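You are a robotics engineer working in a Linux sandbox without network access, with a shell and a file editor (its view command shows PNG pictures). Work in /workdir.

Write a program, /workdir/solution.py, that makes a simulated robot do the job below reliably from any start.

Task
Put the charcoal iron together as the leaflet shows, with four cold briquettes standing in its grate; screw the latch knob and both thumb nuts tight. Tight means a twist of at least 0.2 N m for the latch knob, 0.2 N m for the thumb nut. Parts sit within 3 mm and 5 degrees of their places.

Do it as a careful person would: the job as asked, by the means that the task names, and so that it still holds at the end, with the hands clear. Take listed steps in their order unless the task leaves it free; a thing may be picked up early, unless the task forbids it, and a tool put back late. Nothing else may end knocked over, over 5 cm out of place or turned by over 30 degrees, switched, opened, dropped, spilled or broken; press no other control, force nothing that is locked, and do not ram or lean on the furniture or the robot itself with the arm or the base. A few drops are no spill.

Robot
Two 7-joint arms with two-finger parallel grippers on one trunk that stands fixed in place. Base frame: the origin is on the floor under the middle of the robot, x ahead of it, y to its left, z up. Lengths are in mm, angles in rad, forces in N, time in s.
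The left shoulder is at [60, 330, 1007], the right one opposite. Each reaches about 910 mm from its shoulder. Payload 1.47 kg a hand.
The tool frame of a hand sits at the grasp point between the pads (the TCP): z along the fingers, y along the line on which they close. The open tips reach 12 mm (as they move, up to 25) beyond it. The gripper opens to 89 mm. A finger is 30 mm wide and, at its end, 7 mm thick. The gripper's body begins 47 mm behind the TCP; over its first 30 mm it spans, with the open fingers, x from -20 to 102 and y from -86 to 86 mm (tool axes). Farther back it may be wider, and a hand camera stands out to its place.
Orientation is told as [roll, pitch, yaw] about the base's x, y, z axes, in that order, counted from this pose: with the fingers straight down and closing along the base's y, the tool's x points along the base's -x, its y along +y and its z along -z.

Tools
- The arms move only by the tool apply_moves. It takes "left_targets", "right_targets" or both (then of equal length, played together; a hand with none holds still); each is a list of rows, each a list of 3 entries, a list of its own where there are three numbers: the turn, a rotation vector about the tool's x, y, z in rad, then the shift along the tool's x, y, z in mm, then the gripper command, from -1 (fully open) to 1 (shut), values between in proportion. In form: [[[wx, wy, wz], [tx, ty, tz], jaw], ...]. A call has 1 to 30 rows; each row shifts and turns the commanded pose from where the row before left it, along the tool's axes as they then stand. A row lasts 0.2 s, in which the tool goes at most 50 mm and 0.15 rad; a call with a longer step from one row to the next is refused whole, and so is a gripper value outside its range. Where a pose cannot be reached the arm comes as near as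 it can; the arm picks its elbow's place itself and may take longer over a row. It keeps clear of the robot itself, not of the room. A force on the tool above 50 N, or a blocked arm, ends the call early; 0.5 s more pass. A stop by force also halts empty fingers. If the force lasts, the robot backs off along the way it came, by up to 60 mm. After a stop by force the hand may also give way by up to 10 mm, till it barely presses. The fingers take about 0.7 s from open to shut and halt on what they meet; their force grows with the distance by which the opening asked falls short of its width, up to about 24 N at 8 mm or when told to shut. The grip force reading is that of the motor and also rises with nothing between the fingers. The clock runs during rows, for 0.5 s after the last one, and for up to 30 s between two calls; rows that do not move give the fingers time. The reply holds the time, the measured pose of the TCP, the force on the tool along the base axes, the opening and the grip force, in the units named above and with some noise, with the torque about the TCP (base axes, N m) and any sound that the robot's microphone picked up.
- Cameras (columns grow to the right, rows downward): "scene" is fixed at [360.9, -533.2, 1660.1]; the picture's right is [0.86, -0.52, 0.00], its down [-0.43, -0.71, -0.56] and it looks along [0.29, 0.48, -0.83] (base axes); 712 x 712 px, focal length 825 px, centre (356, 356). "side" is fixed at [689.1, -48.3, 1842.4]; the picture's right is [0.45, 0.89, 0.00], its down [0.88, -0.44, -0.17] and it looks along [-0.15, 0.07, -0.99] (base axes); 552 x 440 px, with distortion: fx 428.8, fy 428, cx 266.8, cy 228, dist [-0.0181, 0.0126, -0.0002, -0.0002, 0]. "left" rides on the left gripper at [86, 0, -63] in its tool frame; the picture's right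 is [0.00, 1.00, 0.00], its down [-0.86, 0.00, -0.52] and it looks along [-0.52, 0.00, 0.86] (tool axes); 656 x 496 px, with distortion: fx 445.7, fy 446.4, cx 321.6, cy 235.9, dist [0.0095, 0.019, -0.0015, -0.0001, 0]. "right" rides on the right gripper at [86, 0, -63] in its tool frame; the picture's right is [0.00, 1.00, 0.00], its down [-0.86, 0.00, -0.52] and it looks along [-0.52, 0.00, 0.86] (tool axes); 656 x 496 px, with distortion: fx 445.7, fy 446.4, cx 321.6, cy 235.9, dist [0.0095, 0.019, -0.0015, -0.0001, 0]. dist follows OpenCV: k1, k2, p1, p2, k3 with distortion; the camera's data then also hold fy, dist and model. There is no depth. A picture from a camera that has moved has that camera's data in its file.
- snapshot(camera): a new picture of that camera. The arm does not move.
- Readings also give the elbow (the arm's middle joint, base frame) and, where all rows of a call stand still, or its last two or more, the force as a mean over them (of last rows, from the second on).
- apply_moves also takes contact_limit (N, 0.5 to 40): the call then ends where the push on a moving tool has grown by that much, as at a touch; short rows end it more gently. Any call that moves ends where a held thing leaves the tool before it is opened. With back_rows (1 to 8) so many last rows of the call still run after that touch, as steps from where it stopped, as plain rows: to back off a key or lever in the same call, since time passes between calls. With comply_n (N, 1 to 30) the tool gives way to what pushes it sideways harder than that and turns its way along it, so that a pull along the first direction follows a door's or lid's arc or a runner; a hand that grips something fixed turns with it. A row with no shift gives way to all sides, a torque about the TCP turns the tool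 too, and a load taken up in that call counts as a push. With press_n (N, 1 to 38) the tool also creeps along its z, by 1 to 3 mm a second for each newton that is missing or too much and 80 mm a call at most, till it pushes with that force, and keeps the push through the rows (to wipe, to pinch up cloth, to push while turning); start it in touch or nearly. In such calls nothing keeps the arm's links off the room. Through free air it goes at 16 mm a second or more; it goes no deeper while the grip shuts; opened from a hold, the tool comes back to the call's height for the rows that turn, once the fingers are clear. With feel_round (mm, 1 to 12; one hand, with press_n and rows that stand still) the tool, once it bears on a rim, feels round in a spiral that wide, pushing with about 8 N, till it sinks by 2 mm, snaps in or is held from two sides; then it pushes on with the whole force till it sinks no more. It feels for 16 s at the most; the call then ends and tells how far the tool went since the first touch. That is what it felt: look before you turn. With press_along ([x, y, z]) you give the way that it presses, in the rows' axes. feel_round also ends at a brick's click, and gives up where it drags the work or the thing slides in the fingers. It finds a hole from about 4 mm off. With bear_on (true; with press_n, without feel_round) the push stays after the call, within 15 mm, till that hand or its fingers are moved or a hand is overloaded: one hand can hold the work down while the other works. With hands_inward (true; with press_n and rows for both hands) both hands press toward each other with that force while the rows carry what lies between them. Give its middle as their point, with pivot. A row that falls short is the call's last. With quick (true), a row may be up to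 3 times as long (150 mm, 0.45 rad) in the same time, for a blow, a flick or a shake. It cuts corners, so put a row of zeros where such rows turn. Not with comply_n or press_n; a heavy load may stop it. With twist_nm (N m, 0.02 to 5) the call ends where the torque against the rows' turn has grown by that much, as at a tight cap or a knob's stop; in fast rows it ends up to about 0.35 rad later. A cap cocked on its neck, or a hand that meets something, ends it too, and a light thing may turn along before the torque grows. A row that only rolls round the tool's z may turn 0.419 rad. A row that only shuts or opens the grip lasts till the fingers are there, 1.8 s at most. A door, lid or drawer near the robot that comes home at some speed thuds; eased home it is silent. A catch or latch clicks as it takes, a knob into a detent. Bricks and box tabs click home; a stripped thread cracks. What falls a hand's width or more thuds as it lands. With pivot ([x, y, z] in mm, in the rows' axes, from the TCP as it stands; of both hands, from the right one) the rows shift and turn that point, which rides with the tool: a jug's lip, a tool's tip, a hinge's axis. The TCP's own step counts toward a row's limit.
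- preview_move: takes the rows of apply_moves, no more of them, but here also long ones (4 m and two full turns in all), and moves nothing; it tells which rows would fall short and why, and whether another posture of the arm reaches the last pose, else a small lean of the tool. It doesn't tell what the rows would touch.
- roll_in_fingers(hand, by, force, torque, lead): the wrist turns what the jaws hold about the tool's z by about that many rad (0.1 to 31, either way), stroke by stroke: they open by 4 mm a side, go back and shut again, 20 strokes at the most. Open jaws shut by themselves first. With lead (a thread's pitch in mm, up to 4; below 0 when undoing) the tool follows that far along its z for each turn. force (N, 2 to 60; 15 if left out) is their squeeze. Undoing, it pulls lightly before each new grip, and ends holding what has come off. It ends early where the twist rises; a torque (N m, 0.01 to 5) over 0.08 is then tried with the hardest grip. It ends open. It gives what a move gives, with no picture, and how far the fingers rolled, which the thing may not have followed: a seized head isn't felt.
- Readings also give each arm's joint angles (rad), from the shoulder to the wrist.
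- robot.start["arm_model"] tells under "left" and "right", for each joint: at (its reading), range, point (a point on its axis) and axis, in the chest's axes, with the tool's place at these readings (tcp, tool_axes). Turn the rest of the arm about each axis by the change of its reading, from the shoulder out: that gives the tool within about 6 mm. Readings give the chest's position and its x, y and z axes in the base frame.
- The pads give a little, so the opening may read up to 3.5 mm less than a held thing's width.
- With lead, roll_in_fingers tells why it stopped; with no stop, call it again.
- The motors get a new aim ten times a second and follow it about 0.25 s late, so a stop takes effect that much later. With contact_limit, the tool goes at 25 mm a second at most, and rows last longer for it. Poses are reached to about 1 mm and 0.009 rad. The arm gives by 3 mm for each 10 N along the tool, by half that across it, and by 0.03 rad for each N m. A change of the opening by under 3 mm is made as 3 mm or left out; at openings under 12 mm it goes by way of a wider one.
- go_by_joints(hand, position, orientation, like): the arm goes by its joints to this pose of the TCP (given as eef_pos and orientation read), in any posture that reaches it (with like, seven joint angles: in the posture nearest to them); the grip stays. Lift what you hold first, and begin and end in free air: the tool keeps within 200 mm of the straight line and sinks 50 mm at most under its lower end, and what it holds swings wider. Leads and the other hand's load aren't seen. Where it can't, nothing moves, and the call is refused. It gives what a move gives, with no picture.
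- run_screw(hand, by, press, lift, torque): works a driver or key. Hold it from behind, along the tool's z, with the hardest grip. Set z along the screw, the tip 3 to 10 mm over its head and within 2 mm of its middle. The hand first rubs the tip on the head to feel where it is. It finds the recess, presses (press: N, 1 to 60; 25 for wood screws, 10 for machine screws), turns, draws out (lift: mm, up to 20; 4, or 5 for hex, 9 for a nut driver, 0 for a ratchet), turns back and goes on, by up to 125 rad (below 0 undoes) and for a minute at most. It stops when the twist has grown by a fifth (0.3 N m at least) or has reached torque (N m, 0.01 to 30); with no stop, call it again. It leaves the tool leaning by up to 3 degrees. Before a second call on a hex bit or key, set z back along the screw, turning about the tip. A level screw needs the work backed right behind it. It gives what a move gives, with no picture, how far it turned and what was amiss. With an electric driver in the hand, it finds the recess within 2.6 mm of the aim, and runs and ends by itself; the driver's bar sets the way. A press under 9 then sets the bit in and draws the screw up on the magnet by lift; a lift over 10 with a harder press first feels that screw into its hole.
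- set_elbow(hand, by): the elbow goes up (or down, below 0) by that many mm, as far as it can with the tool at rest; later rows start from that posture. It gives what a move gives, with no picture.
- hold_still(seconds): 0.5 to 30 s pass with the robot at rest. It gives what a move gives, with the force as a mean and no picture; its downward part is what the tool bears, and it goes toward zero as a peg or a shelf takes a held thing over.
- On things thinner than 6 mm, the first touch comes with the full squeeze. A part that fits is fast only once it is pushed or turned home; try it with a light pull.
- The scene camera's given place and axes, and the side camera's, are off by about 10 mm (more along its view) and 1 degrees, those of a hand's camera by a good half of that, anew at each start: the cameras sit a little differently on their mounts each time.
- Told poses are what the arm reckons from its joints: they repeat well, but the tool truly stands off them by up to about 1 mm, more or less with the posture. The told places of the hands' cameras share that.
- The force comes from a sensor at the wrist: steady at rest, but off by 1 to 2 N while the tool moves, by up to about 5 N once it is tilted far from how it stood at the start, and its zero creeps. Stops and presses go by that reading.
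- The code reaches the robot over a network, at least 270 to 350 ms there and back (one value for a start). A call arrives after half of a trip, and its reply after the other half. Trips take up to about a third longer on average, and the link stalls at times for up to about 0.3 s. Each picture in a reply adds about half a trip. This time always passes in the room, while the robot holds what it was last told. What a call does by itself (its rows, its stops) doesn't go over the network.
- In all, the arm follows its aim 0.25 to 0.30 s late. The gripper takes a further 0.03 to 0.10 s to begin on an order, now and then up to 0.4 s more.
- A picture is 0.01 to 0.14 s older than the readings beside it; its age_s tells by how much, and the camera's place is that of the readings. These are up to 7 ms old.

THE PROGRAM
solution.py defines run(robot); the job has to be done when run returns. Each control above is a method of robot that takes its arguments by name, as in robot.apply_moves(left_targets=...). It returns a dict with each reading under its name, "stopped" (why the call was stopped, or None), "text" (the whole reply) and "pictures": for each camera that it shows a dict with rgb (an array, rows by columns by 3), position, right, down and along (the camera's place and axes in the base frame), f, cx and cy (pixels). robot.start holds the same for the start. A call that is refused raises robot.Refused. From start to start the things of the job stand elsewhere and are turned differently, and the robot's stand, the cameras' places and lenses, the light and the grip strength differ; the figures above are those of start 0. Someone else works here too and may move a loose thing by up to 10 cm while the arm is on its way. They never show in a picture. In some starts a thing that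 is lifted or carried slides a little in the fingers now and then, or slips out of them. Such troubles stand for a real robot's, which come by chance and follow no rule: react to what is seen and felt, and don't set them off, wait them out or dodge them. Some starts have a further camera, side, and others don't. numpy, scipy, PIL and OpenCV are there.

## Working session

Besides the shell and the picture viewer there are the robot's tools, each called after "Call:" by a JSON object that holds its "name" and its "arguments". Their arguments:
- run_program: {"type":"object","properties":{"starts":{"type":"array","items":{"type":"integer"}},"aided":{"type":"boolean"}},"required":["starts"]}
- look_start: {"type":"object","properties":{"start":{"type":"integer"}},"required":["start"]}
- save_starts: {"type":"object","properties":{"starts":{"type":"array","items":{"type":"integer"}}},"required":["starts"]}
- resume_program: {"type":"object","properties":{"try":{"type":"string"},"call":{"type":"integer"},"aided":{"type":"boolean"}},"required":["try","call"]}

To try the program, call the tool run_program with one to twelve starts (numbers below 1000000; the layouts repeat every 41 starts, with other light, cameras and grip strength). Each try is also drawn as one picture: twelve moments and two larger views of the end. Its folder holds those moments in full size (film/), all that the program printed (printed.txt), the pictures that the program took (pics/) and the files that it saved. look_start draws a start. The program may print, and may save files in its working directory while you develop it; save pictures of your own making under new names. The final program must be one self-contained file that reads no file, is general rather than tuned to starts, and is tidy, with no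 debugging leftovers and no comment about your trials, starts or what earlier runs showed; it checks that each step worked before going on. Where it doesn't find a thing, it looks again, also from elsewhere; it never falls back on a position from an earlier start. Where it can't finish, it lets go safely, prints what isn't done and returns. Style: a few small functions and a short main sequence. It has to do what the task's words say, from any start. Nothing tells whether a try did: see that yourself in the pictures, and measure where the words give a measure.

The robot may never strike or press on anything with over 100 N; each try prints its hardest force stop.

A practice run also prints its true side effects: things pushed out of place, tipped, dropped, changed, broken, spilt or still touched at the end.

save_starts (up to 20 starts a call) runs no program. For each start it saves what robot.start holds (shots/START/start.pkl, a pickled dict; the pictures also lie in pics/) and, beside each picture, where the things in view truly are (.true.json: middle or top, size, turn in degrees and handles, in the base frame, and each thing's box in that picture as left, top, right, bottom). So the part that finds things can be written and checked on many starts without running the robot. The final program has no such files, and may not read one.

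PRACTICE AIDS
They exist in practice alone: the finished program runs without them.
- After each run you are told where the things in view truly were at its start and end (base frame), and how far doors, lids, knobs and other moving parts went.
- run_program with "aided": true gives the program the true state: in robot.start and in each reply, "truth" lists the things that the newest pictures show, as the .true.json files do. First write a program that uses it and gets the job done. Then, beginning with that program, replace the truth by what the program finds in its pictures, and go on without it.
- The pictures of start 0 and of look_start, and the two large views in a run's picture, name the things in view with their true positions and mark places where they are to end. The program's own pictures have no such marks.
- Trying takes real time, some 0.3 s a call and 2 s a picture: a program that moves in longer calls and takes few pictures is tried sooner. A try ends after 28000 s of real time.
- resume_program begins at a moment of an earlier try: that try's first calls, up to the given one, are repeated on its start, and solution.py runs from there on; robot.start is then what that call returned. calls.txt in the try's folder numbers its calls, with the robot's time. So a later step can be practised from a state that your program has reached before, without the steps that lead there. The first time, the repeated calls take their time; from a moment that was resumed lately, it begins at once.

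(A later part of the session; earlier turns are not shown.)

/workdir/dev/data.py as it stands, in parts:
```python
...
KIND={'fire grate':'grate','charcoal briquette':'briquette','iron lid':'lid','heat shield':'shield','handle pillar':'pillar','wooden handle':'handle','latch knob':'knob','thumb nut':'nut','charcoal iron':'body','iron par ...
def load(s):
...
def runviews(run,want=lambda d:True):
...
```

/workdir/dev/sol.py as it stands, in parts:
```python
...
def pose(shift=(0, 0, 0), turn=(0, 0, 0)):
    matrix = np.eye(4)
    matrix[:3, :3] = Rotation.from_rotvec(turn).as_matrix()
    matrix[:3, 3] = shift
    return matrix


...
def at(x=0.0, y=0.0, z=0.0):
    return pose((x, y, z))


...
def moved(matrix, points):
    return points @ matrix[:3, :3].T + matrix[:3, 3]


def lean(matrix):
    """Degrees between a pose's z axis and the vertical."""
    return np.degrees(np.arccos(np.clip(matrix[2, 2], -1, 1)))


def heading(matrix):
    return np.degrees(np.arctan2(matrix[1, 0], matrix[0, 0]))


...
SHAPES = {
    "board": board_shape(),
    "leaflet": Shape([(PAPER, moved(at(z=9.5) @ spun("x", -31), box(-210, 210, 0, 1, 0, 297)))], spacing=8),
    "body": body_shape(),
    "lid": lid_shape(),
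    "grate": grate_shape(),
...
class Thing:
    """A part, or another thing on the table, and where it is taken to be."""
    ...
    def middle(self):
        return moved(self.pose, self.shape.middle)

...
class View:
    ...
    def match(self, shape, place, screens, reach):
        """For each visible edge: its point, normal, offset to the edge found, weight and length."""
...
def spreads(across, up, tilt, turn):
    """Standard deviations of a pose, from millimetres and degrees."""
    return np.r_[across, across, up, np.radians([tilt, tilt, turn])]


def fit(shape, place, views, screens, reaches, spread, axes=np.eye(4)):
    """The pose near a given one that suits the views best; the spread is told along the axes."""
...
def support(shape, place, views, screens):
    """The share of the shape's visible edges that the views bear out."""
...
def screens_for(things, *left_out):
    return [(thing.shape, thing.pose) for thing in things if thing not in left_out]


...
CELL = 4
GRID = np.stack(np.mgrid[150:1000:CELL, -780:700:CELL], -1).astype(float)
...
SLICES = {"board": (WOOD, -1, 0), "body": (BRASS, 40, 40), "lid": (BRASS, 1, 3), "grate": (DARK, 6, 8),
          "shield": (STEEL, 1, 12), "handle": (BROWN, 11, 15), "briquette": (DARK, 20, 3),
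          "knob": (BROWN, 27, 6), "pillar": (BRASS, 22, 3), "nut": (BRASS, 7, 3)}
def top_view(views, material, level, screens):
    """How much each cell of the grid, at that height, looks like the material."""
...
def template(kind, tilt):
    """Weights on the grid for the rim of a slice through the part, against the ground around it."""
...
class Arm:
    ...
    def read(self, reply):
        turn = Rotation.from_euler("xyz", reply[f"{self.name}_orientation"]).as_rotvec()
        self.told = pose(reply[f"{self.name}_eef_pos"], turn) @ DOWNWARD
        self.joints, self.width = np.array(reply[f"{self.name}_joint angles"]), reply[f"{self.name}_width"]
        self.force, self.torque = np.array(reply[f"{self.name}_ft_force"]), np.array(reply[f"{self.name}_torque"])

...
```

```bash
cd /workdir
cat > dev/dr.py <<'E'
"drops of runs: where they landed and what followed"
import sys,re,glob
for run in sys.argv[1:]:
    f=f'/workdir/runs/{run}/log.txt'
    try: L=open(f).read().split('\n')
    except Exception: continue
    print('##',run,len(L))
    on=False;seen=set()
    for l in L:
        l=re.sub(' +',' ',l)
        if 'DROP' in l: on=True;print(l[:90]);n=0;continue
        if '==== STEP' in l and 'try 0' in l: on=False
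        if on and ('ELSEWHERE' in l or 'candidates' in l or 'GIVE UP' in l or '> pick' in l or ('SETBACK' in l and 'slipped' not in l and ('pick' in l or 'insert' in l or 'fetch' in l))):
            n+=1
            if n<=5 or 'GIVE' in l: print('    ',l[:170])
E
python3 dev/dr.py $(cd runs; ls -d 029_*) | cut -c1-175; ls runs/029_start41 runs/029_start43; free -m
```

```text
## 029_start41 276
[113 200s] DROP grate from [614.2 62.3 909.4] step 11.0
     [127 222s] = candidates grate [(0.1, '[597.9 42.4 773.6]', 0)]
     [138 240s] = candidates grate [(0.11, '[604.1 48.9 774.4]', 0)]
     [217 351s] = candidates grate [(0.08, '[599.5 33.4 777.2]', 0)]
     [228 372s] = candidates grate [(0.08, '[612.9 21. 777.9]', 0)]
     [308 492s] = candidates grate [(0.09, '[ 356. -192. 776.]', 0)]
## 029_start43 332
[112 210s] DROP grate from [482.1 168.6 883.6] step 18.0
     [126 231s] = candidates grate [(0.72, '[486.7 152.7 775.4]', 0)]
     [133 246s] > pick grate right cost0.0 at[486.7 152.7 775.4] lean0 grasp[-2.2 -0. 48.2] tilt-0
[173 317s] DROP briquette from [591.2 -17.7 885.2] step 8.0
     [187 342s] = candidates briquette [(0.72, '[592.8 -15.9 771.2]', 0)]
     [194 353s] > pick briquette left cost0.7 at[414.7 68. 771.3] lean0 grasp[ 7. 0. 44.5] tilt-0
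[238 436s] DROP briquette from [535.8 -32.6 850.7] step 5.0
     [252 458s] = candidates briquette [(0.31, '[521. -30.3 831.5]', 0)]
     [263 474s] = candidates briquette [(0.33, '[542.4 -20.8 793.8]', 58)]
## 029_start46 549
[111 198s] DROP grate from [635.1 176.2 889. ] step 25.0
     [117 207s] ? ELSEWHERE pillar [578.0, 256.0, 774.0] 0 43.0 8
     [124 218s] = candidates grate [(0.25, '[602.5 173.3 778.2]', 0)]
     [134 234s] = candidates grate [(0.24, '[601.4 172.4 780.6]', 4)]
     [214 351s] = candidates grate [(0.41, '[599.5 173.7 786.4]', 10)]
     [227 379s] = candidates grate [(0.43, '[595.7 175.8 790.9]', 18)]
     [685 1179s] GIVE UP grate not found: grate
## 029_start48 1360
[109 206s] DROP grate from [413.8 57.9 905.7] step 5.0
     [115 215s] ? ELSEWHERE nut [270.0, 92.0, 754.0] 90 73.0 23
     [123 228s] = candidates grate [(0.59, '[340.1 56.9 787. ]', 0)]
     [130 242s] > pick grate right cost0.0 at[340.1 56.9 787. ] lean0 grasp[-2.2 0. 48.2] tilt-0
[170 319s] DROP briquette from [576.9 46.1 869.7] step 11.0
     [186 346s] = candidates briquette [(0.66, '[563.8 52.7 772.3]', 0)]
     [193 357s] > pick briquette right cost0.7 at[563.8 52.7 772.3] lean0 grasp[-7. 0. 39.] tilt-0
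[236 438s] DROP briquette from [530. 223.7 873.9] step 18.0
     [252 465s] = candidates briquette [(0.65, '[522.2 196.5 772.2]', 0)]
     [266 488s] > pick briquette left cost0.0 at[592.3 222.5 772.3] lean0 grasp[-0. 0. 39.] tilt-0
[307 571s] DROP briquette from [431.8 160.4 887.5] step 14.0
     [323 602s] = candidates briquette [(0.71, '[425.2 248.3 765.9]', 90)]
     [344 642s] > pick briquette left cost7.4 at[425.2 248.3 765.9] lean90 grasp[18. 0. 42.] tilt45
[386 736s] DROP briquette from [633.8 -56.7 968.3] step 28.0
     [400 764s] = candidates briquette [(0.64, '[645.8 -78.3 754.9]', 90)]
     [428 816s] > pick briquette right cost48.4 at[645.8 -78.3 754.9] lean90 grasp[23. 0. 31.] tilt90
     [456 878s] > pick briquette left cost5.5 at[358.2 -93. 765.8] lean90 grasp[-16.3 0. 38.3] tilt-30
[531 1050s] DROP lid from [ 392.4 -226.9 913.2] step 11.0
     [547 1081s] = candidates lid [(0.61, '[ 364. -210.5 801. ]', 0)]
     [582 1149s] > pick lid left cost2.7 at[ 364. -210.5 801. ] lean0 grasp[-30.5 -0. 31.7] tilt-0
[632 1268s] DROP knob from [424.7 -49.7 982.8] step 13.0
     [651 1307s] = candidates knob [(0.12, '[533.4 -66.7 769.3]', 70)]
     [664 1331s] = candidates knob [(0.12, '[566.7 -85.5 813.3]', 60)]
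     [747 1480s] = candidates knob [(0.17, '[425.9 -64.7 834.1]', 90)]
     [760 1508s] = candidates knob [(0.22, '[447.6 -75.9 839.3]', 90)]
     [844 1660s] = candidates knob [(0.18, '[429.5 -61.7 839.3]', 90)]
     [1211 2326s] GIVE UP knob not found: knob
[1313 2521s] DROP shield from [ 471.2 -265.9 916.8] step 18.0
     [1327 2546s] = candidates shield [(0.84, '[ 467.3 -236.5 758.7]', 12)]
     [1342 2577s] GIVE UP shield there is no way to bring the shield to its seat
## 029_start53 524
[108 202s] DROP grate from [477.2 43.4 902.1] step 14.0
     [122 224s] = candidates grate [(0.2, '[467.5 79.9 777.6]', 0)]
     [133 244s] = candidates grate [(0.19, '[477.5 82. 778.6]', 0)]
     [209 355s] = candidates grate [(0.18, '[498.3 94.5 777.4]', 4)]
     [220 378s] = candidates grate [(0.13, '[463.1 83.7 780.3]', 3)]
     [301 507s] = candidates grate [(0.2, '[595.1 544.8 777.1]', 0)]
     [663 1191s] GIVE UP grate not found: grate
## 029_start56 1590
[113 211s] DROP grate from [515.8 93.9 896.4] step 8.0
     [127 233s] = candidates grate [(0.6, '[439.9 83.6 784.5]', 8)]
     [134 247s] > pick grate right cost1.7 at[439.9 83.6 784.5] lean8 grasp[-2.2 -0. 48.2] tilt-0
[175 326s] DROP briquette from [533.3 154.3 882.2] step 8.0
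     [189 348s] = candidates briquette [(0.28, '[549.3 143.8 789.1]', 84)]
     [200 367s] = candidates briquette [(0.31, '[339. 170.9 757.9]', 58)]
     [280 485s] = candidates briquette [(0.3, '[662.2 474.3 815.1]', 27)]
     [294 512s] = candidates briquette [(0.32, '[609. 667.5 757.5]', 57)]
     [372 646s] = candidates briquette [(0.24, '[569.1 135.2 785.2]', 90)]
[601 1084s] DROP briquette from [541.2 204.6 878.9] step 11.0
     [614 1110s] = candidates briquette [(0.77, '[509.6 260.3 765.5]', 90)]
     [628 1135s] > pick briquette left cost0.0 at[693.2 249.1 771.5] lean0 grasp[-0. 0. 39.] tilt-0
     [652 1185s] ? ELSEWHERE briquette [522.0, 112.0, 785.0] 90 -180.0 44
[1275 2306s] DROP briquette from [497.9 233.5 857. ] step 10.0
     [1291 2336s] = candidates briquette [(0.74, '[452. 291.4 765.4]', 90)]
     [1391 2508s] > pick briquette left cost14.1 at[452. 291.4 765.4] lean90 grasp[18.5 0. 39.4] tilt67
     [1423 2576s] > pick briquette right cost4.6 at[425.3 0.3 771.7] lean0 grasp[-0. 0. 53.] tilt-0
[1485 2716s] DROP lid from [ 507.5 -197.3 912.8] step 18.0
     [1501 2748s] = candidates lid [(0.57, '[ 478.2 -184.6 800.9]', 0)]
     [1529 2804s] > pick lid left cost2.7 at[ 478.2 -184.6 800.9] lean0 grasp[-30.5 -0. 31.7] tilt-0
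[1575 2909s] DROP knob from [ 626. -122.1 868.5] step 5.0
     [1591 2940s] = candidates knob [(0.71, '[ 623.5 -124. 765.5]', 90)]
     [1598 2953s] > pick knob right cost7.5 at[ 623.5 -124. 765.5] lean90 grasp[17.4 0. 31.7] tilt75
[1643 3044s] DROP shield from [579.5 49.6 965. ] step 9.0
     [1659 3074s] = candidates shield [(0.7, '[648.6 34.8 754.5]', 0)]
     [1673 3101s] GIVE UP shield there is no way to bring the shield to its seat
## 029_start59 528
[111 214s] DROP grate from [523. 43.2 905.5] step 16.0
     [125 240s] = candidates grate [(0.13, '[496.9 -13.7 776.5]', 0)]
     [136 260s] = candidates grate [(0.15, '[515.3 5.7 777.3]', 0)]
     [216 388s] = candidates grate [(0.11, '[248.8 -14.7 777.4]', 4)]
     [227 410s] = candidates grate [(0.05, '[157.1 85.2 777.5]', 5)]
     [310 539s] = candidates grate [(0.25, '[591.1 603.7 777.8]', 0)]
     [664 1211s] GIVE UP grate not found: grate
## 029_start61 1238
[111 208s] DROP grate from [530.5 98.1 897.1] step 18.0
     [117 217s] ? ELSEWHERE briquette [657.0, 123.0, 772.0] 0 163.0 17
     [127 235s] = candidates grate [(0.65, '[539.9 91.5 776.2]', 0)]
     [133 247s] > pick grate right cost0.0 at[539.9 91.5 776.2] lean0 grasp[-2.2 0. 48.2] tilt-0
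[177 334s] DROP briquette from [461.2 -42.4 896.5] step 8.0
     [191 356s] = candidates briquette [(0.23, '[477.3 -16.1 786.7]', 90)]
     [202 374s] = candidates briquette [(0.24, '[478.9 0.5 835.3]', 90)]
     [281 488s] = candidates briquette [(0.41, '[193. -21.4 761.6]', 57)]
     [291 506s] = candidates briquette [(0.2, '[182.6 137.5 752.3]', 82)]
     [373 682s] = candidates briquette [(0.25, '[661. 117.3 782. ]', 30)]
     [739 1374s] GIVE UP briquette not found: briquette
[838 1558s] DROP briquette from [541.5 57.7 876.7] step 12.0
     [851 1582s] = candidates briquette [(0.65, '[531.1 46.1 772.4]', 0)]
     [858 1594s] > pick briquette left cost0.0 at[635.8 253.3 772.3] lean0 grasp[-0. 0. 39.] tilt-0
     [885 1653s] ! SETBACK insert the briquette does not go into its seat
     [899 1678s] ? ELSEWHERE briquette [487.0, -19.0, 789.0] 79 57.0 80
     [912 1704s] > pick briquette right cost0.0 at[406.9 91.5 772.1] lean0 grasp[-0. 0. 39.] tilt-0
     [994 1872s] GIVE UP briquette the briquette does not go into its seat
[998 1881s] DROP briquette from [355. 30.5 860.1] step 5.0
     [999 1883s] GIVE UP briquette the briquette slipped out
     [1014 1913s] = candidates briquette [(0.21, '[282.1 167.2 754.5]', 90)]
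     [1025 1935s] = candidates briquette [(0.27, '[191.2 127.9 761.3]', 58)]
     [1104 2074s] = candidates briquette [(0.43, '[193. -20.4 761.8]', 58)]
     [1114 2095s] = candidates briquette [(0.2, '[280.3 117.9 754.5]', 90)]
     [1293 2418s] GIVE UP briquette not found: briquette
[1315 2484s] DROP lid from [ 438.7 -355.8 903.3] step 13.0
     [1316 2486s] GIVE UP lid the lid slipped out
     [1331 2515s] = candidates lid [(0.6, '[ 440.8 -343.3 801.8]', 0)]
## 029_start69 1581
[106 197s] DROP grate from [608.8 161.1 908.4] step 21.0
     [112 207s] ? ELSEWHERE briquette [640.0, 270.0, 772.0] 0 81.0 22
     [122 225s] = candidates grate [(0.68, '[588.2 225.7 775.9]', 0)]
     [129 239s] > pick grate left cost0.4 at[588.2 225.7 775.9] lean0 grasp[-2.2 0. 48.2] tilt-0
[169 315s] DROP briquette from [631.4 130.9 896.9] step 11.0
     [182 336s] = candidates briquette [(0.33, '[391.6 -41.2 761. ]', 56)]
     [193 355s] = candidates briquette [(0.11, '[409.7 -47.2 765.6]', 90)]
     [272 473s] = candidates briquette [(0.26, '[ 810.8 -515.6 755. ]', 76)]
     [283 495s] = candidates briquette [(0.3, '[ 899. -417.2 761.2]', 28)]
     [362 647s] = candidates briquette [(0.31, '[810.5 135. 753.6]', 90)]
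     [725 1328s] GIVE UP briquette not found: briquette
[825 1514s] DROP briquette from [706.3 168.6 861. ] step 8.0
     [838 1541s] = candidates briquette [(0.71, '[702.6 162.3 771.8]', 0)]
     [845 1556s] > pick briquette left cost0.0 at[701.6 452.4 759.6] lean0 grasp[-0. 0. 42.] tilt-0
     [870 1610s] ? ELSEWHERE briquette [654.0, 92.0, 785.0] 90 -11.0 53
[889 1647s] DROP briquette from [700.6 156.6 862.4] step 10.0
     [901 1669s] = candidates briquette [(0.68, '[695.5 141.2 771.8]', 0)]
     [914 1695s] > pick briquette left cost1.0 at[718.1 103. 771.8] lean0 grasp[-0. 0. 39.] tilt-0
[953 1774s] DROP briquette from [629.1 -25.2 886.8] step 7.0
     [965 1797s] = candidates briquette [(0.58, '[619.4 -53.2 790.7]', 76)]
     [986 1837s] > pick briquette left cost34.9 at[619.4 -53.2 790.7] lean76 grasp[22.2 0. 30. ] tilt75
     [1016 1906s] > pick briquette right cost3.2 at[505.5 -48.6 771.5] lean0 grasp[-10.7 0. 36.7] tilt-15
     [1041 1972s] ? ELSEWHERE briquette [653.0, 92.0, 786.0] 90 -8.0 52
[1079 2060s] DROP lid from [ 606.9 -143.6 939.5] step 17.0
     [1095 2091s] = candidates lid [(0.61, '[ 536. -138.7 800.6]', 0)]
     [1122 2143s] > pick lid right cost2.7 at[ 536. -138.7 800.6] lean0 grasp[-30.5 0. 31.7] tilt-0
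[1164 2236s] DROP knob from [ 734.2 -163.7 904.6] step 18.0
     [1178 2263s] = candidates knob [(0.77, '[ 708.5 -177.8 765.3]', 77)]
     [1185 2275s] > pick knob right cost6.6 at[ 708.5 -177.8 765.3] lean77 grasp[14.5 0. 30.9] tilt75
[1228 2366s] DROP shield from [639.4 -82.5 932.4] step 18.0
     [1244 2396s] = candidates shield [(0.5, '[ 426.4 -109.5 759.5]', 18)]
     [1255 2419s] = candidates shield [(0.38, '[425. 29.7 751.2]', 0)]
     [1337 2569s] = candidates shield [(0.47, '[426.5 59.3 749.1]', 13)]
     [1350 2598s] = candidates shield [(0.44, '[425. 71.1 741. ]', 11)]
     [1436 2753s] = candidates shield [(0.54, '[426.1 235.8 754.1]', 16)]
     [1654 3148s] GIVE UP shield there is no way to bring the shield to its seat
## 029_start70 532
[110 209s] DROP grate from [586.2 47.3 914.2] step 17.0
     [116 218s] ? ELSEWHERE nut [557.0, 93.0, 759.0] 0 -133.0 10
     [124 231s] = candidates grate [(0.16, '[587.3 91.9 779.1]', 4)]
     [135 252s] = candidates grate [(0.13, '[589.7 94.5 780.8]', 5)]
     [213 367s] = candidates grate [(0.15, '[567.6 87.7 778.6]', 0)]
     [224 390s] = candidates grate [(0.18, '[571.5 85.5 780.1]', 0)]
     [670 1192s] GIVE UP grate not found: grate
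runs/029_start41:
log.txt
miss.txt
pics
printed.txt
solution.py
state0.pkl

runs/029_start43:
log.txt
miss.txt
pics
printed.txt
solution.py
state0.pkl
state1.pkl
state2.pkl
               total        used        free      shared  buff/cache   available
Mem:            3984         313        3731          13         126        3670
Swap:              0           0           0
```

```bash
cd /workdir; cat dev/data.py; cat > dev/dm.py <<'E'
"montage of the first search pictures after given drops: run:call ..."
import sys,glob,cv2,numpy as np
rows=[]
for a in sys.argv[1:]:
    run,n=a.split(':');f=sorted((int(x.split('/')[-1].split('_')[0]),x) for x in glob.glob(f'/workdir/runs/{run}/pics/*.png'))
    sel=[x for k,x in f if k>int(n)][:3];th=[cv2.resize(cv2.imread(x),(492,372)) for x in sel]
    for t,x in zip(th,sel): cv2.putText(t,run+' '+x.split('/')[-1][:-4],(2,14),0,0.5,(0,255,255),1)
    rows.append(np.hstack(th))
cv2.imwrite('/workdir/view/a.png',np.vstack(rows))
E
python3 dev/dm.py 029_start56:175 029_start61:177 029_start69:169 029_start48:632
```

```text
"offline survey data"
import pickle,cv2,sys,glob,numpy as np
sys.path.insert(0,'/workdir/dev')
from sol import *
class R:
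    class Refused(Exception): pass
SETS={int(f.split('start')[1].split('/')[0]):f for f in sorted(glob.glob('/workdir/runs/01[78]_start*/survey.pkl'))}
KIND={'fire grate':'grate','charcoal briquette':'briquette','iron lid':'lid','heat shield':'shield','handle pillar':'pillar','wooden handle':'handle','latch knob':'knob','thumb nut':'nut','charcoal iron':'body','iron parts board':'board','iron leaflet':'leaflet'}
def load(s):
    d=pickle.load(open(SETS[s],'rb'));r=R();r.start=d['start']
    arms={n:Arm(r,n) for n in('left','right')};views=[]
    for p in d['pics']:
        a=arms[p['name']];a.joints,a.width=p['joints'],p['width'];pic=dict(p['pic']);pic['rgb']=cv2.imdecode(pic['rgb'],1)
        v=View(a,pic);v.rgb=cv2.undistort(pic['rgb'],np.c_[np.r_[np.diag(v.focal),[[0,0]]],[*v.centre,1]],np.array(pic['dist'],float));v.truth=p['truth'];views.append(v)
    T=[]
    for tr in [v.truth for v in views[::-1]]+[d['start']['truth']]:
        for t in (tr if isinstance(tr,list) else tr['things']):
            if t['name'] in KIND and not any(o['name']==t['name'] and norm(np.subtract(o['centre'],t['centre']))<15 for o in T): T.append(t)
    for t in T: t['kind']=KIND[t['name']]
    return arms,views,T
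def draw(v,things,scale=1,img=None,col=(255,0,255)):
    im=cv2.resize(v.rgb if img is None else img,None,fx=scale,fy=scale,interpolation=cv2.INTER_CUBIC)
    for t in things:
        c,p,n,l=v.contours(t.shape,t.pose,[])
        for q in v.project(p): cv2.circle(im,tuple(np.round(((q+.5)*scale-.5)*16).astype(int).tolist()),int(8*max(1,scale/2)),col,-1,cv2.LINE_AA,4)
    return im
def true_pose(t):
    k=t['kind'];sh=SHAPES[k];c=np.array(t['centre'],float)
    if k=='board': return at(*c)@spun('z',t['yaw'])
    if k=='grate': return at(*c)@spun('z',t['yaw'])@at(0,0,-23)
    return at(*c)@spun('z',t['yaw'])@spun('x',t['tilt'])@at(*-sh.middle)
def big(T): return [Thing(t['kind'],true_pose(t)) for t in T if t['kind'] in('board','body','lid','grate','shield','handle')]
np.set_printoptions(precision=2,suppress=True,linewidth=200)
def loadcal(s):
    arms,views,T=load(s);c,th=pickle.load(open(f'/tmp/cal{s}.pkl','rb'))
    for a,x in zip(arms.values(),c): a.calibration=x
    for v in views: v.update()
    return arms,views,T,[Thing(*x) for x in th]
def crop(v,t,size=480,margin=12,others=()):
    px=v.project(moved(inv(v.pose)@t.pose,t.shape.corners));lo=px.min(0)-margin;hi=px.max(0)+margin
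    sc=size/(hi-lo).max();M=np.array([[sc,0,-lo[0]*sc],[0,sc,-lo[1]*sc]])
    im=cv2.warpAffine(v.rgb,M,(size,size),flags=cv2.INTER_CUBIC);im=(255*(im/255.)**.7).astype(np.uint8)
    c,p,n,l=v.contours(t.shape,t.pose,screens_for(others,t))
    for q in v.project(p): cv2.circle(im,tuple(np.round((q-lo)*sc*16).astype(int).tolist()),14,(255,0,255),-1,cv2.LINE_AA,4)
    return im
def best_views(t,views,th,n):
    return sorted(views,key=lambda v:-v.contours(t.shape,t.pose,screens_for(th,t))[3].sum())[:n]
def zoom(v,P,mm=60,size=480,things=(),all=None):
    l=moved(inv(v.pose),np.array(P,float));q=v.project(l);r=mm/2*v.focal[0]/l[2];lo=q-r;sc=size/(2*r)
    im=cv2.warpAffine(v.rgb,np.array([[sc,0,-lo[0]*sc],[0,sc,-lo[1]*sc]]),(size,size),flags=cv2.INTER_CUBIC);im=(255*(im/255.)**.7).astype(np.uint8)
    for t in things:
        c,p,n,l=v.contours(t.shape,t.pose,screens_for(things if all is None else all,t))
        for q in v.project(p): cv2.circle(im,tuple(np.round((q-lo)*sc*16).astype(int).tolist()),18,(255,0,255),-1,cv2.LINE_AA,4)
    return im
def loadall(s):
    arms,views,T=load(s);c,th=pickle.load(open(f'/tmp/all{s}.pkl','rb'))
    for a,x in zip(arms.values(),c): a.calibration=x
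    for v in views: v.update()
    return arms,views,T,[Thing(*x) for x in th]
def runviews(run,want=lambda d:True):
    "views of a wrapped run, each with .d (its record), .things, .held"
    D=pickle.load(open(f'/workdir/runs/{run}/views.pkl','rb'));r=R();r.start=D['start']
    files=sorted(f for f in glob.glob(f'/workdir/runs/{run}/pics/*.png') if not f.split('/')[-1].startswith('000'))
    files=files[len(files)-len(D['views']):]
    for k,(d,f) in enumerate(zip(D['views'],files)):
        if not want(d): continue
        a=Arm(r,d['name']);a.joints,a.width,a.calibration,a.cast=d['joints'],d['width'],d['cal'],d['cast']
        pic=dict(d['pic'],rgb=cv2.imread(f)[...,::-1].copy());v=View(a,pic);v.d=d;v.k=k
        v.rgb=cv2.undistort(pic['rgb'],np.c_[np.r_[np.diag(v.focal),[[0,0]]],[*v.centre,1]],np.array(pic['dist'],float))
        v.things=[Thing(*x) for x in d['things']];yield v
def tru(v,kind,m):
    c=[t for t in v.d['truth'] if KIND.get(t['name'])==kind]
    return min(c,key=lambda t:norm(t['centre']-m)) if c else dict(centre=np.full(3,np.nan),tilt=np.nan,yaw=np.nan)
```

View /workdir/view/a.png

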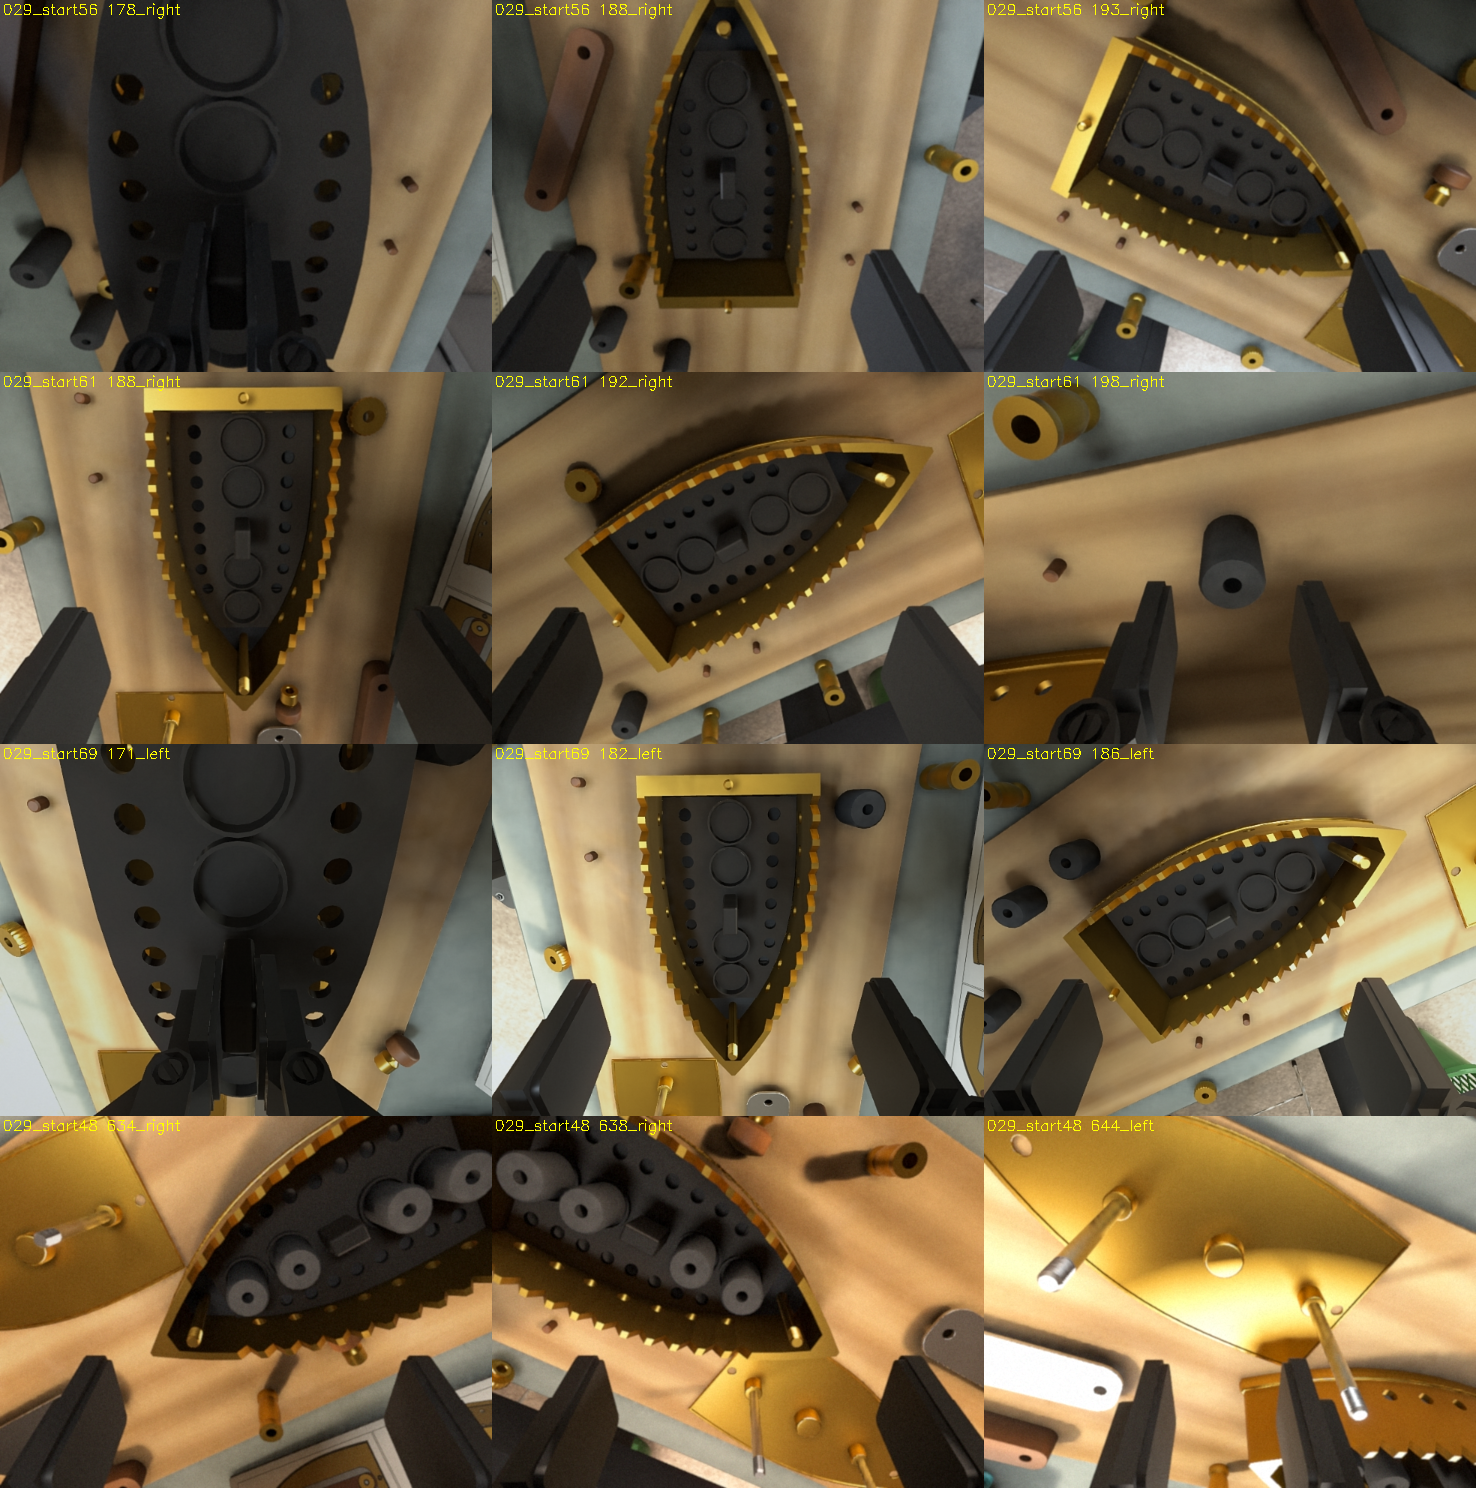

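```bash
cd /workdir; python3 - <<'E'
s=open('dev/data.py').read()
s=s.replace("""files=sorted(f for f in glob.glob(f'/workdir/runs/{run}/pics/*.png') if not f.split('/')[-1].startswith('000'))""","""files=sorted((f for f in glob.glob(f'/workdir/runs/{run}/pics/*.png') if not f.split('/')[-1].startswith('000')),key=lambda f:int(f.split('/')[-1].split('_')[0]))""")
s=s.replace("if not want(d): continue","d['k']=k\n        if not want(d): continue")
s+='''
import re,os
def drops(*runs):
    "(run, call, kind, from) of the drops"
    for run in runs:
        if os.path.exists(f'/workdir/runs/{run}/views.pkl'):
            for l in open(f'/workdir/runs/{run}/log.txt'):
                m=re.match(r'\\[(\\d+) .*DROP (\\w+) from \\[(.*?)\\]',l)
                if m: yield run,int(m[1]),m[2],np.array(m[3].split(),float)
def drop_views(run,n,count=3):
    D=pickle.load(open(f'/workdir/runs/{run}/views.pkl','rb'));k0=min(k for k,d in enumerate(D['views']) if d['n']>n)
    return list(runviews(run,lambda d:k0<=d['k']<k0+count))
def fallen(views,kind):
    "truth of the part of that kind that is none of the known things"
    for v in views:
        for t in v.d['truth']:
            if KIND.get(t['name'])==kind and all(norm(x.middle()-t['centre'])>9 for x in v.things if x.kind==kind): yield t
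'''
open('dev/data.py','w').write(s)
E
cat > dev/dm.py <<'E'
"montage of the first search pictures after given drops: run:call ..."
from data import *
rows=[]
for a in sys.argv[1:]:
    run,n=a.split(':');th=[cv2.resize(v.rgb[...,::-1],(492,372)) for v in drop_views(run,int(n))]
    cv2.putText(th[0],a,(2,14),0,0.5,(0,255,255),1);rows.append(np.hstack(th))
cv2.imwrite('/workdir/view/a.png',np.vstack(rows))
E
cd dev; python3 dm.py 029_start56:175 029_start61:177 029_start69:169 029_start48:632; python3 - <<'E'
from data import *
for run,n,kind,p in drops(*sorted(os.path.basename(x) for x in glob.glob('/workdir/runs/029_*'))):
    D=pickle.load(open(f'/workdir/runs/{run}/views.pkl','rb'));V=[d for d in D['views'] if d['n']>n][:8]
    T=[t for d in V for t in d['truth'] if KIND.get(t['name'])==kind and all(norm(Thing(*x).middle()-t['centre'])>9 for x in V[0]['things'] if x[0]==kind)]
    print(run,n,kind,p,'->',T and (T[0]['centre'],T[0]['tilt'],T[0]['yaw']))
print(T[0])
E
```

```text
029_start46 111 grate [635.1 176.2 889. ] -> ([594.0, 175.0, 793.0], 23, -121.0)
029_start48 109 grate [413.8  57.9 905.7] -> ([340.0, 56.0, 787.0], 0, -96.0)
029_start48 170 briquette [576.9  46.1 869.7] -> ([564.0, 52.0, 772.0], 0, 29.0)
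029_start48 236 briquette [530.  223.7 873.9] -> ([522.0, 196.0, 772.0], 0, -45.0)
029_start48 307 briquette [431.8 160.4 887.5] -> ([425.0, 247.0, 766.0], 90, 12.0)
029_start48 386 briquette [633.8 -56.7 968.3] -> ([646.0, -79.0, 754.0], 90, -140.0)
029_start48 531 lid [ 392.4 -226.9  913.2] -> ([364.0, -210.0, 801.0], 0, -97.0)
029_start48 632 knob [424.7 -49.7 982.8] -> ([478.0, -71.0, 838.0], 77, -116.0)
029_start48 1313 shield [ 471.2 -265.9  916.8] -> ([467.0, -237.0, 759.0], 13, -80.0)
029_start53 108 grate [477.2  43.4 902.1] -> ([474.0, 99.0, 815.0], 28, -77.0)
029_start56 113 grate [515.8  93.9 896.4] -> ([440.0, 83.0, 784.0], 9, -75.0)
029_start56 175 briquette [533.3 154.3 882.2] -> ([535.0, 113.0, 786.0], 90, -174.0)
029_start56 601 briquette [541.2 204.6 878.9] -> ([526.0, 111.0, 785.0], 90, -173.0)
029_start56 1275 briquette [497.9 233.5 857. ] -> ([522.0, 112.0, 785.0], 90, -180.0)
029_start56 1485 lid [ 507.5 -197.3  912.8] -> ([478.0, -184.0, 801.0], 0, -92.0)
029_start56 1575 knob [ 626.  -122.1  868.5] -> ([624.0, -124.0, 766.0], 90, 99.0)
029_start56 1643 shield [579.5  49.6 965. ] -> ([648.0, 35.0, 753.0], 0, 77.0)
029_start59 111 grate [523.   43.2 905.5] -> ([518.0, 15.0, 829.0], 29, -85.0)
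029_start61 111 grate [530.5  98.1 897.1] -> ([539.0, 91.0, 775.0], 0, -178.0)
029_start61 177 briquette [461.2 -42.4 896.5] -> ([657.0, 123.0, 772.0], 0, 163.0)
029_start61 838 briquette [541.5  57.7 876.7] -> ([492.0, -22.0, 789.0], 77, 55.0)
029_start61 998 briquette [355.   30.5 860.1] -> ([487.0, -19.0, 788.0], 80, 59.0)
029_start61 1315 lid [ 438.7 -355.8  903.3] -> ([441.0, -343.0, 801.0], 0, -89.0)
029_start69 106 grate [608.8 161.1 908.4] -> ([588.0, 225.0, 775.0], 0, -47.0)
029_start69 169 briquette [631.4 130.9 896.9] -> ([649.0, 86.0, 786.0], 90, -38.0)
029_start69 825 briquette [706.3 168.6 861. ] -> ([703.0, 162.0, 772.0], 0, 56.0)
029_start69 889 briquette [700.6 156.6 862.4] -> ([696.0, 141.0, 772.0], 0, 86.0)
029_start69 953 briquette [629.1 -25.2 886.8] -> ([619.0, -53.0, 790.0], 75, -121.0)
029_start69 1079 lid [ 606.9 -143.6  939.5] -> ([536.0, -138.0, 801.0], 0, -44.0)
029_start69 1164 knob [ 734.2 -163.7  904.6] -> ([709.0, -178.0, 765.0], 77, 159.0)
029_start69 1228 shield [639.4 -82.5 932.4] -> ([650.0, -62.0, 835.0], 160, -3.0)
029_start70 110 grate [586.2  47.3 914.2] -> ([569.0, 100.0, 812.0], 26, -88.0)
{'name': 'fire grate', 'centre': [569.0, 100.0, 812.0], 'size': [187.0, 111.0, 46.0], 'yaw': -88.0, 'tilt': 26, 'foot_top_z': [751.0, 874.0]}
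```

View /workdir/view/a.png

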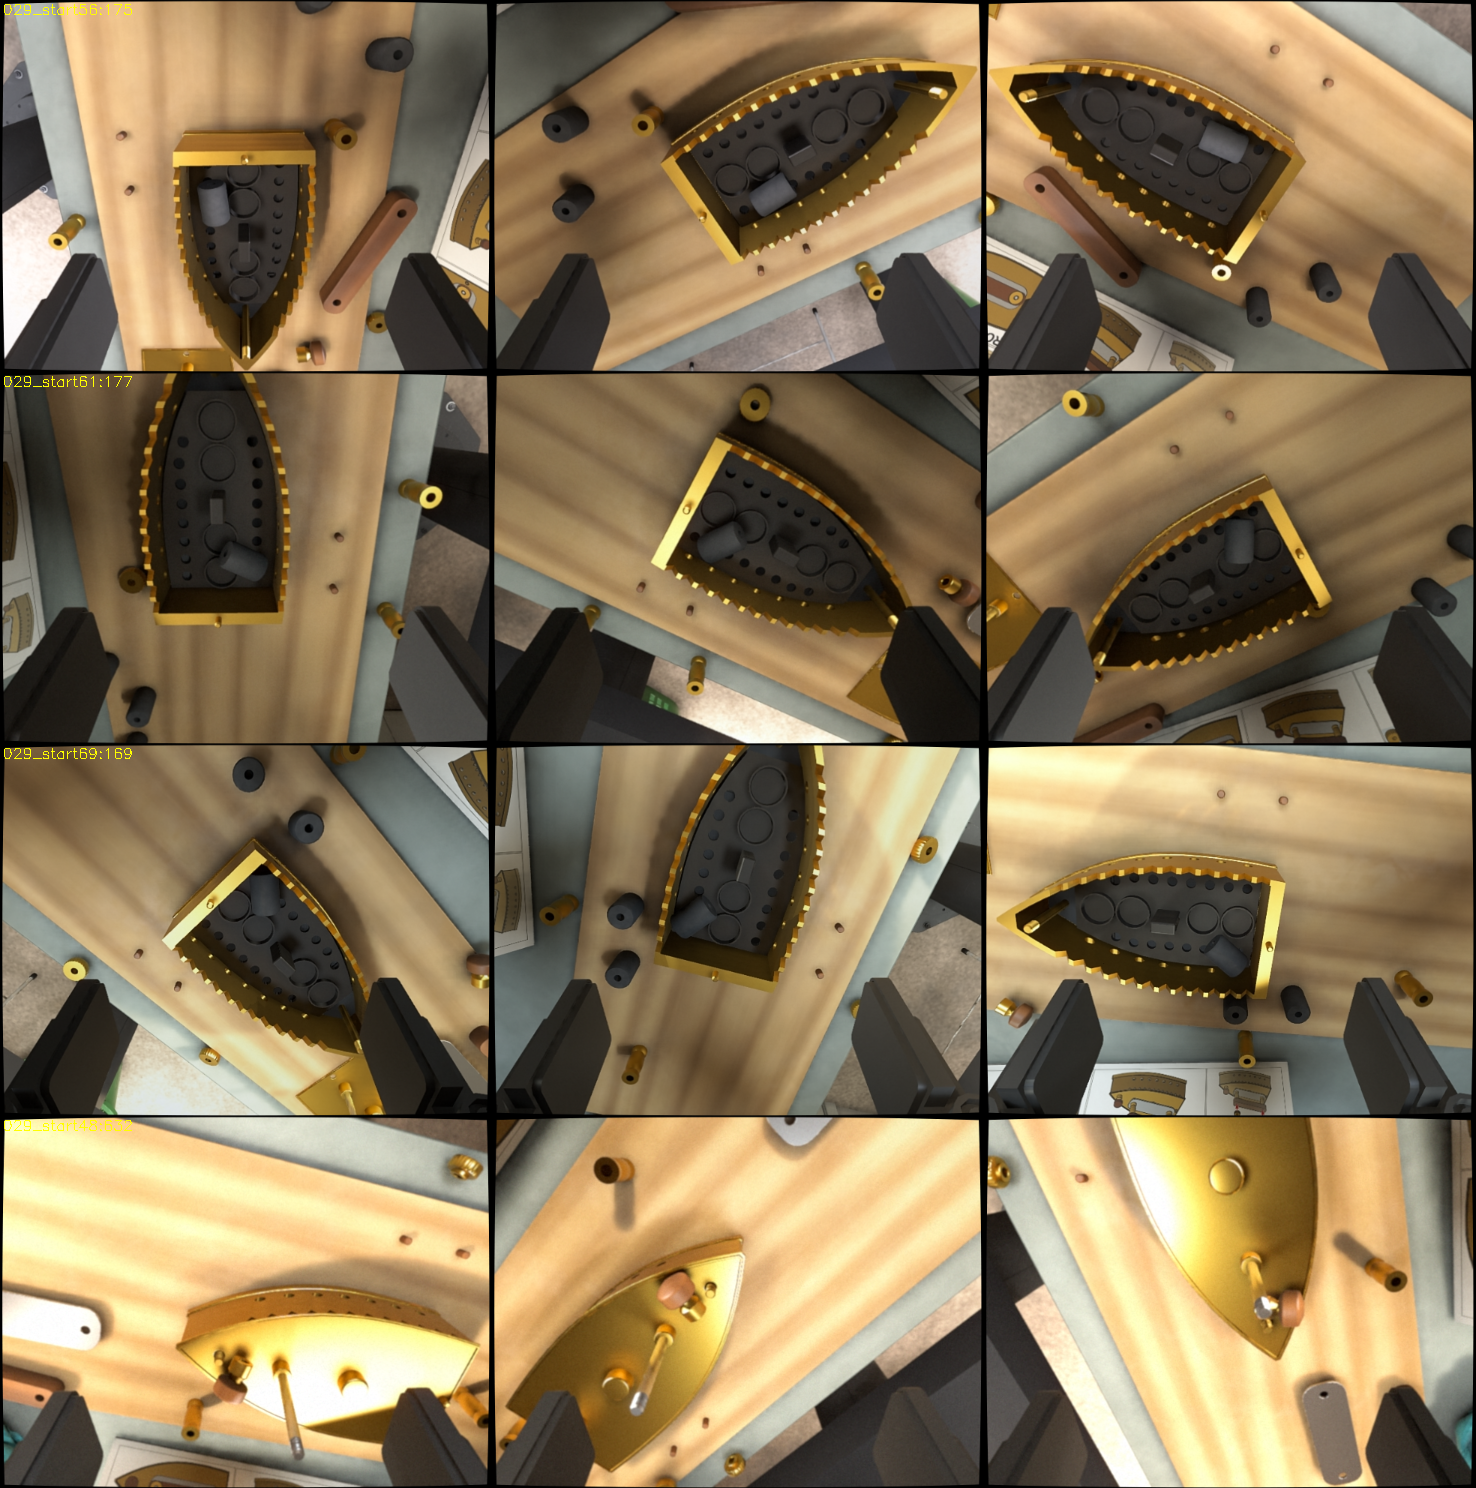

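```bash
cd /workdir/dev; cat > f1.py <<'E'
"prototype: fallen long parts"
from data import *
import time,sol
def fallen_places(kind, views, level, screens, count=10):
    (material, height, _), random, weights = SLICES[kind], np.random.default_rng(0), template(kind, 0)
    volume = np.dstack([top_view(views, material, level + CELL * k, screens) for k in range(45)])
    corner, cells = np.r_[GRID[0, 0], level], np.argwhere(weights)[::3]
    points, weights = np.c_[cells - len(weights) // 2, 0 * cells[:, 0]], 3*weights[tuple(cells.T)]
    def merit(middles, turns):
        cells = (points @ turns.as_matrix().transpose(0, 2, 1) + middles[:, None]).astype(int)
        return volume.take(np.ravel_multi_index(cells.T, volume.shape, mode="clip").T) @ weights
    odds = np.maximum(volume.ravel().astype(float)-0.2,0) ** 2
    middles = np.c_[np.unravel_index(random.choice(volume.size, 30000, p=odds / odds.sum()), volume.shape)] + 0.5
    turns = Rotation.from_euler("ZYX", random.uniform(-1, 1, (30000, 3)) * (np.pi, 0.6, 0.6))
    merits = merit(middles, turns)
    for keep, jitter in ((3000,3),(3000,3),(1000, 2),(1000, 1.5),(300, 1), (300, 0.5)):
        best = np.argsort(-merits)[:keep]
        middles, turns, merits = middles[best], turns[best], merits[best]
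        for _ in range(20):
            m = middles + jitter * random.normal(0, 1, (keep, 3))*0.6
            t = turns * Rotation.from_rotvec(jitter * random.normal(0, (0.07, 0.05, 0.03), (keep, 3)))
            tried = merit(m, t)
            better = tried > merits
            middles[better], merits[better] = m[better], tried[better]
            turns[better] = t[better]
    places = []
    for k in np.argsort(-merits):
        place = pose(corner + CELL * (middles[k] - 0.5), turns[k].as_rotvec()) @ at(z=-height)
        if all(norm((place - other) * (60, 60, 60, 1)) > 22 for _,other in places):
            places.append((merits[k],place))
    return places[:count]
if __name__=='__main__':
  for run,n,kind,p in drops(*sorted(os.path.basename(x) for x in glob.glob('/workdir/runs/029_*'))):
    if kind not in sys.argv[1:]: continue
    V=drop_views(run,n);th=V[0].things;T=next(fallen(V,kind),None);t0=time.time();table=th[0].pose[2,3]-12
    P=fallen_places(kind,V,table,screens_for(t for t in th if SLICES.get(t.kind,[0])[0]==SLICES[kind][0] and t.kind not in('body','leaflet')));t1=time.time()
    print(run,n,kind,T and (T['centre'],T['tilt'],T['yaw']),f'{t1-t0:.1f}s');sh=SHAPES[kind];sc=screens_for(th)
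    for m,x in P:
        y=fit(sh,x,V,sc,(20,16,12,9,7,5,4,3,3),spreads(15,15,20,15))
        print(f'   {m:.2f}',moved(x,sh.middle).round(),round(lean(x)),round(heading(x)),'->',f'q{support(sh,y,V,sc):.2f}',moved(y,sh.middle).round(),round(lean(y)),round(heading(y)))
E
python3 f1.py grate
```

```text
029_start46 111 grate ([594.0, 175.0, 793.0], 23, -121.0) 2.9s
   0.56 [595. 177. 793.] 19 -121 -> q0.64 [593. 176. 794.] 22 -121
   0.52 [587. 164. 793.] 26 -125 -> q0.41 [592. 173. 793.] 23 -122
   0.49 [590. 160. 808.] 22 -120 -> q0.31 [592. 171. 798.] 23 -121
029_start48 109 grate ([340.0, 56.0, 787.0], 0, -96.0) 3.2s
   0.57 [335.  55. 790.] 8 -96 -> q0.60 [340.  57. 787.] 0 -96
   0.52 [343.  58. 787.] 8 -96 -> q0.60 [340.  57. 787.] 0 -96
   0.51 [335.  38. 796.] 17 -99 -> q0.19 [335.  40. 797.] 18 -100
   0.51 [339.  65. 803.] 13 -91 -> q0.54 [340.  58. 788.] 1 -96
   0.45 [334.  59. 799.] 14 94 -> q0.21 [335.  59. 799.] 14 95
   0.43 [325.  47. 778.] 20 -107 -> q0.21 [328.  49. 778.] 16 -105
029_start53 108 grate ([474.0, 99.0, 815.0], 28, -77.0) 2.7s
   0.57 [473. 101. 813.] 27 -78 -> q0.60 [473. 100. 815.] 28 -76
   0.46 [474.  91. 829.] 29 -82 -> q0.39 [473.  98. 818.] 28 -77
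   0.46 [521. -88. 793.] 15 -87 -> q0.09 [520. -81. 793.] 7 -86
   0.45 [475.  92. 833.] 29 -72 -> q0.44 [473.  99. 818.] 28 -76
   0.45 [509. -84. 792.] 11 -90 -> q0.11 [510. -82. 792.] 1 -90
   0.44 [477.  78. 821.] 18 -78 -> q0.21 [477.  79. 820.] 19 -78
   0.43 [468. 125. 808.] 38 -78 -> q0.18 [467. 126. 808.] 38 -77
   0.43 [513. -74. 797.] 10 -89 -> q0.12 [512. -78. 786.] 4 -89
   0.43 [472. 105. 813.] 26 116 -> q0.18 [473. 103. 813.] 27 118
   0.42 [473. 102. 817.] 27 87 -> q0.19 [473. 103. 816.] 27 87
029_start56 113 grate ([440.0, 83.0, 784.0], 9, -75.0) 2.8s
   0.50 [440.  83. 785.] 11 -77 -> q0.62 [440.  83. 785.] 8 -75
   0.47 [439.  89. 797.] 12 -74 -> q0.62 [440.  83. 785.] 8 -75
   0.43 [561.  66. 798.] 8 -90 -> q0.09 [561.  69. 790.] 2 -91
   0.43 [444.  73. 797.] 21 -85 -> q0.22 [444.  77. 791.] 15 -80
   0.41 [440. 110. 803.] 20 -71 -> q0.15 [439. 107. 803.] 19 -68
029_start59 111 grate ([518.0, 15.0, 829.0], 29, -85.0) 2.9s
   0.47 [513.  11. 831.] 29 -91 -> q0.62 [518.  14. 829.] 29 -85
   0.44 [516.  10. 842.] 19 -83 -> q0.43 [518.  13. 833.] 25 -84
   0.44 [518.  14. 830.] 30 82 -> q0.19 [519.  14. 829.] 31 81
   0.42 [526.  12. 839.] 34 83 -> q0.19 [527.  14. 836.] 36 84
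   0.42 [518. -32. 809.] 22 -90 -> q0.14 [517. -34. 808.] 23 -89
   0.42 [509. -46. 811.] 20 -91 -> q0.19 [511. -50. 809.] 16 -93
   0.40 [519.  18. 837.] 41 89 -> q0.25 [518.  18. 832.] 37 92
029_start61 111 grate ([539.0, 91.0, 775.0], 0, -178.0) 3.0s
   0.55 [542.  93. 778.] 4 -177 -> q0.65 [540.  92. 776.] 0 -178
   0.52 [528.  98. 782.] 16 180 -> q0.39 [536.  92. 776.] 3 -179
029_start69 106 grate ([588.0, 225.0, 775.0], 0, -47.0) 2.7s
   0.56 [585. 225. 780.] 3 -49 -> q0.68 [588. 226. 776.] 0 -47
   0.51 [590. 219. 768.] 13 -44 -> q0.68 [588. 226. 776.] 0 -47
   0.50 [587. 212. 766.] 27 -44 -> q0.61 [588. 225. 774.] 1 -47
   0.50 [584. 216. 786.] 17 -44 -> q0.67 [588. 226. 776.] 0 -47
   0.49 [580. 229. 795.] 13 -50 -> q0.28 [586. 228. 784.] 7 -47
   0.48 [596. 214. 757.] 25 -43 -> q0.44 [589. 224. 770.] 5 -47
   0.47 [598. 214. 782.] 16 -39 -> q0.54 [589. 225. 775.] 2 -46
029_start70 110 grate ([569.0, 100.0, 812.0], 26, -88.0) 2.9s
   0.53 [571. 104. 813.] 25 -89 -> q0.58 [569. 100. 814.] 26 -88
   0.52 [624. -89. 797.] 19 -88 -> q0.11 [624. -85. 796.] 15 -86
   0.50 [611. -88. 792.] 7 -91 -> q0.07 [612. -81. 787.] 3 -92
   0.48 [619. -77. 795.] 10 -90 -> q0.08 [618. -75. 790.] 6 -88
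   0.44 [569.  95. 825.] 25 -77 -> q0.53 [569. 100. 815.] 26 -87
   0.43 [614. -65. 793.] 18 -89 -> q0.10 [614. -72. 786.] 4 -89
   0.43 [562. 107. 818.] 26 110 -> q0.16 [563. 103. 821.] 26 110
   0.42 [ 630. -100.  813.] 35 -90 -> q0.08 [630. -98. 810.] 32 -87
   0.41 [568. 114. 806.] 24 105 -> q0.16 [568. 111. 807.] 25 106
   0.41 [ 623. -109.  785.] 21 -89 -> q0.05 [ 619. -110.  779.] 10 -88
```

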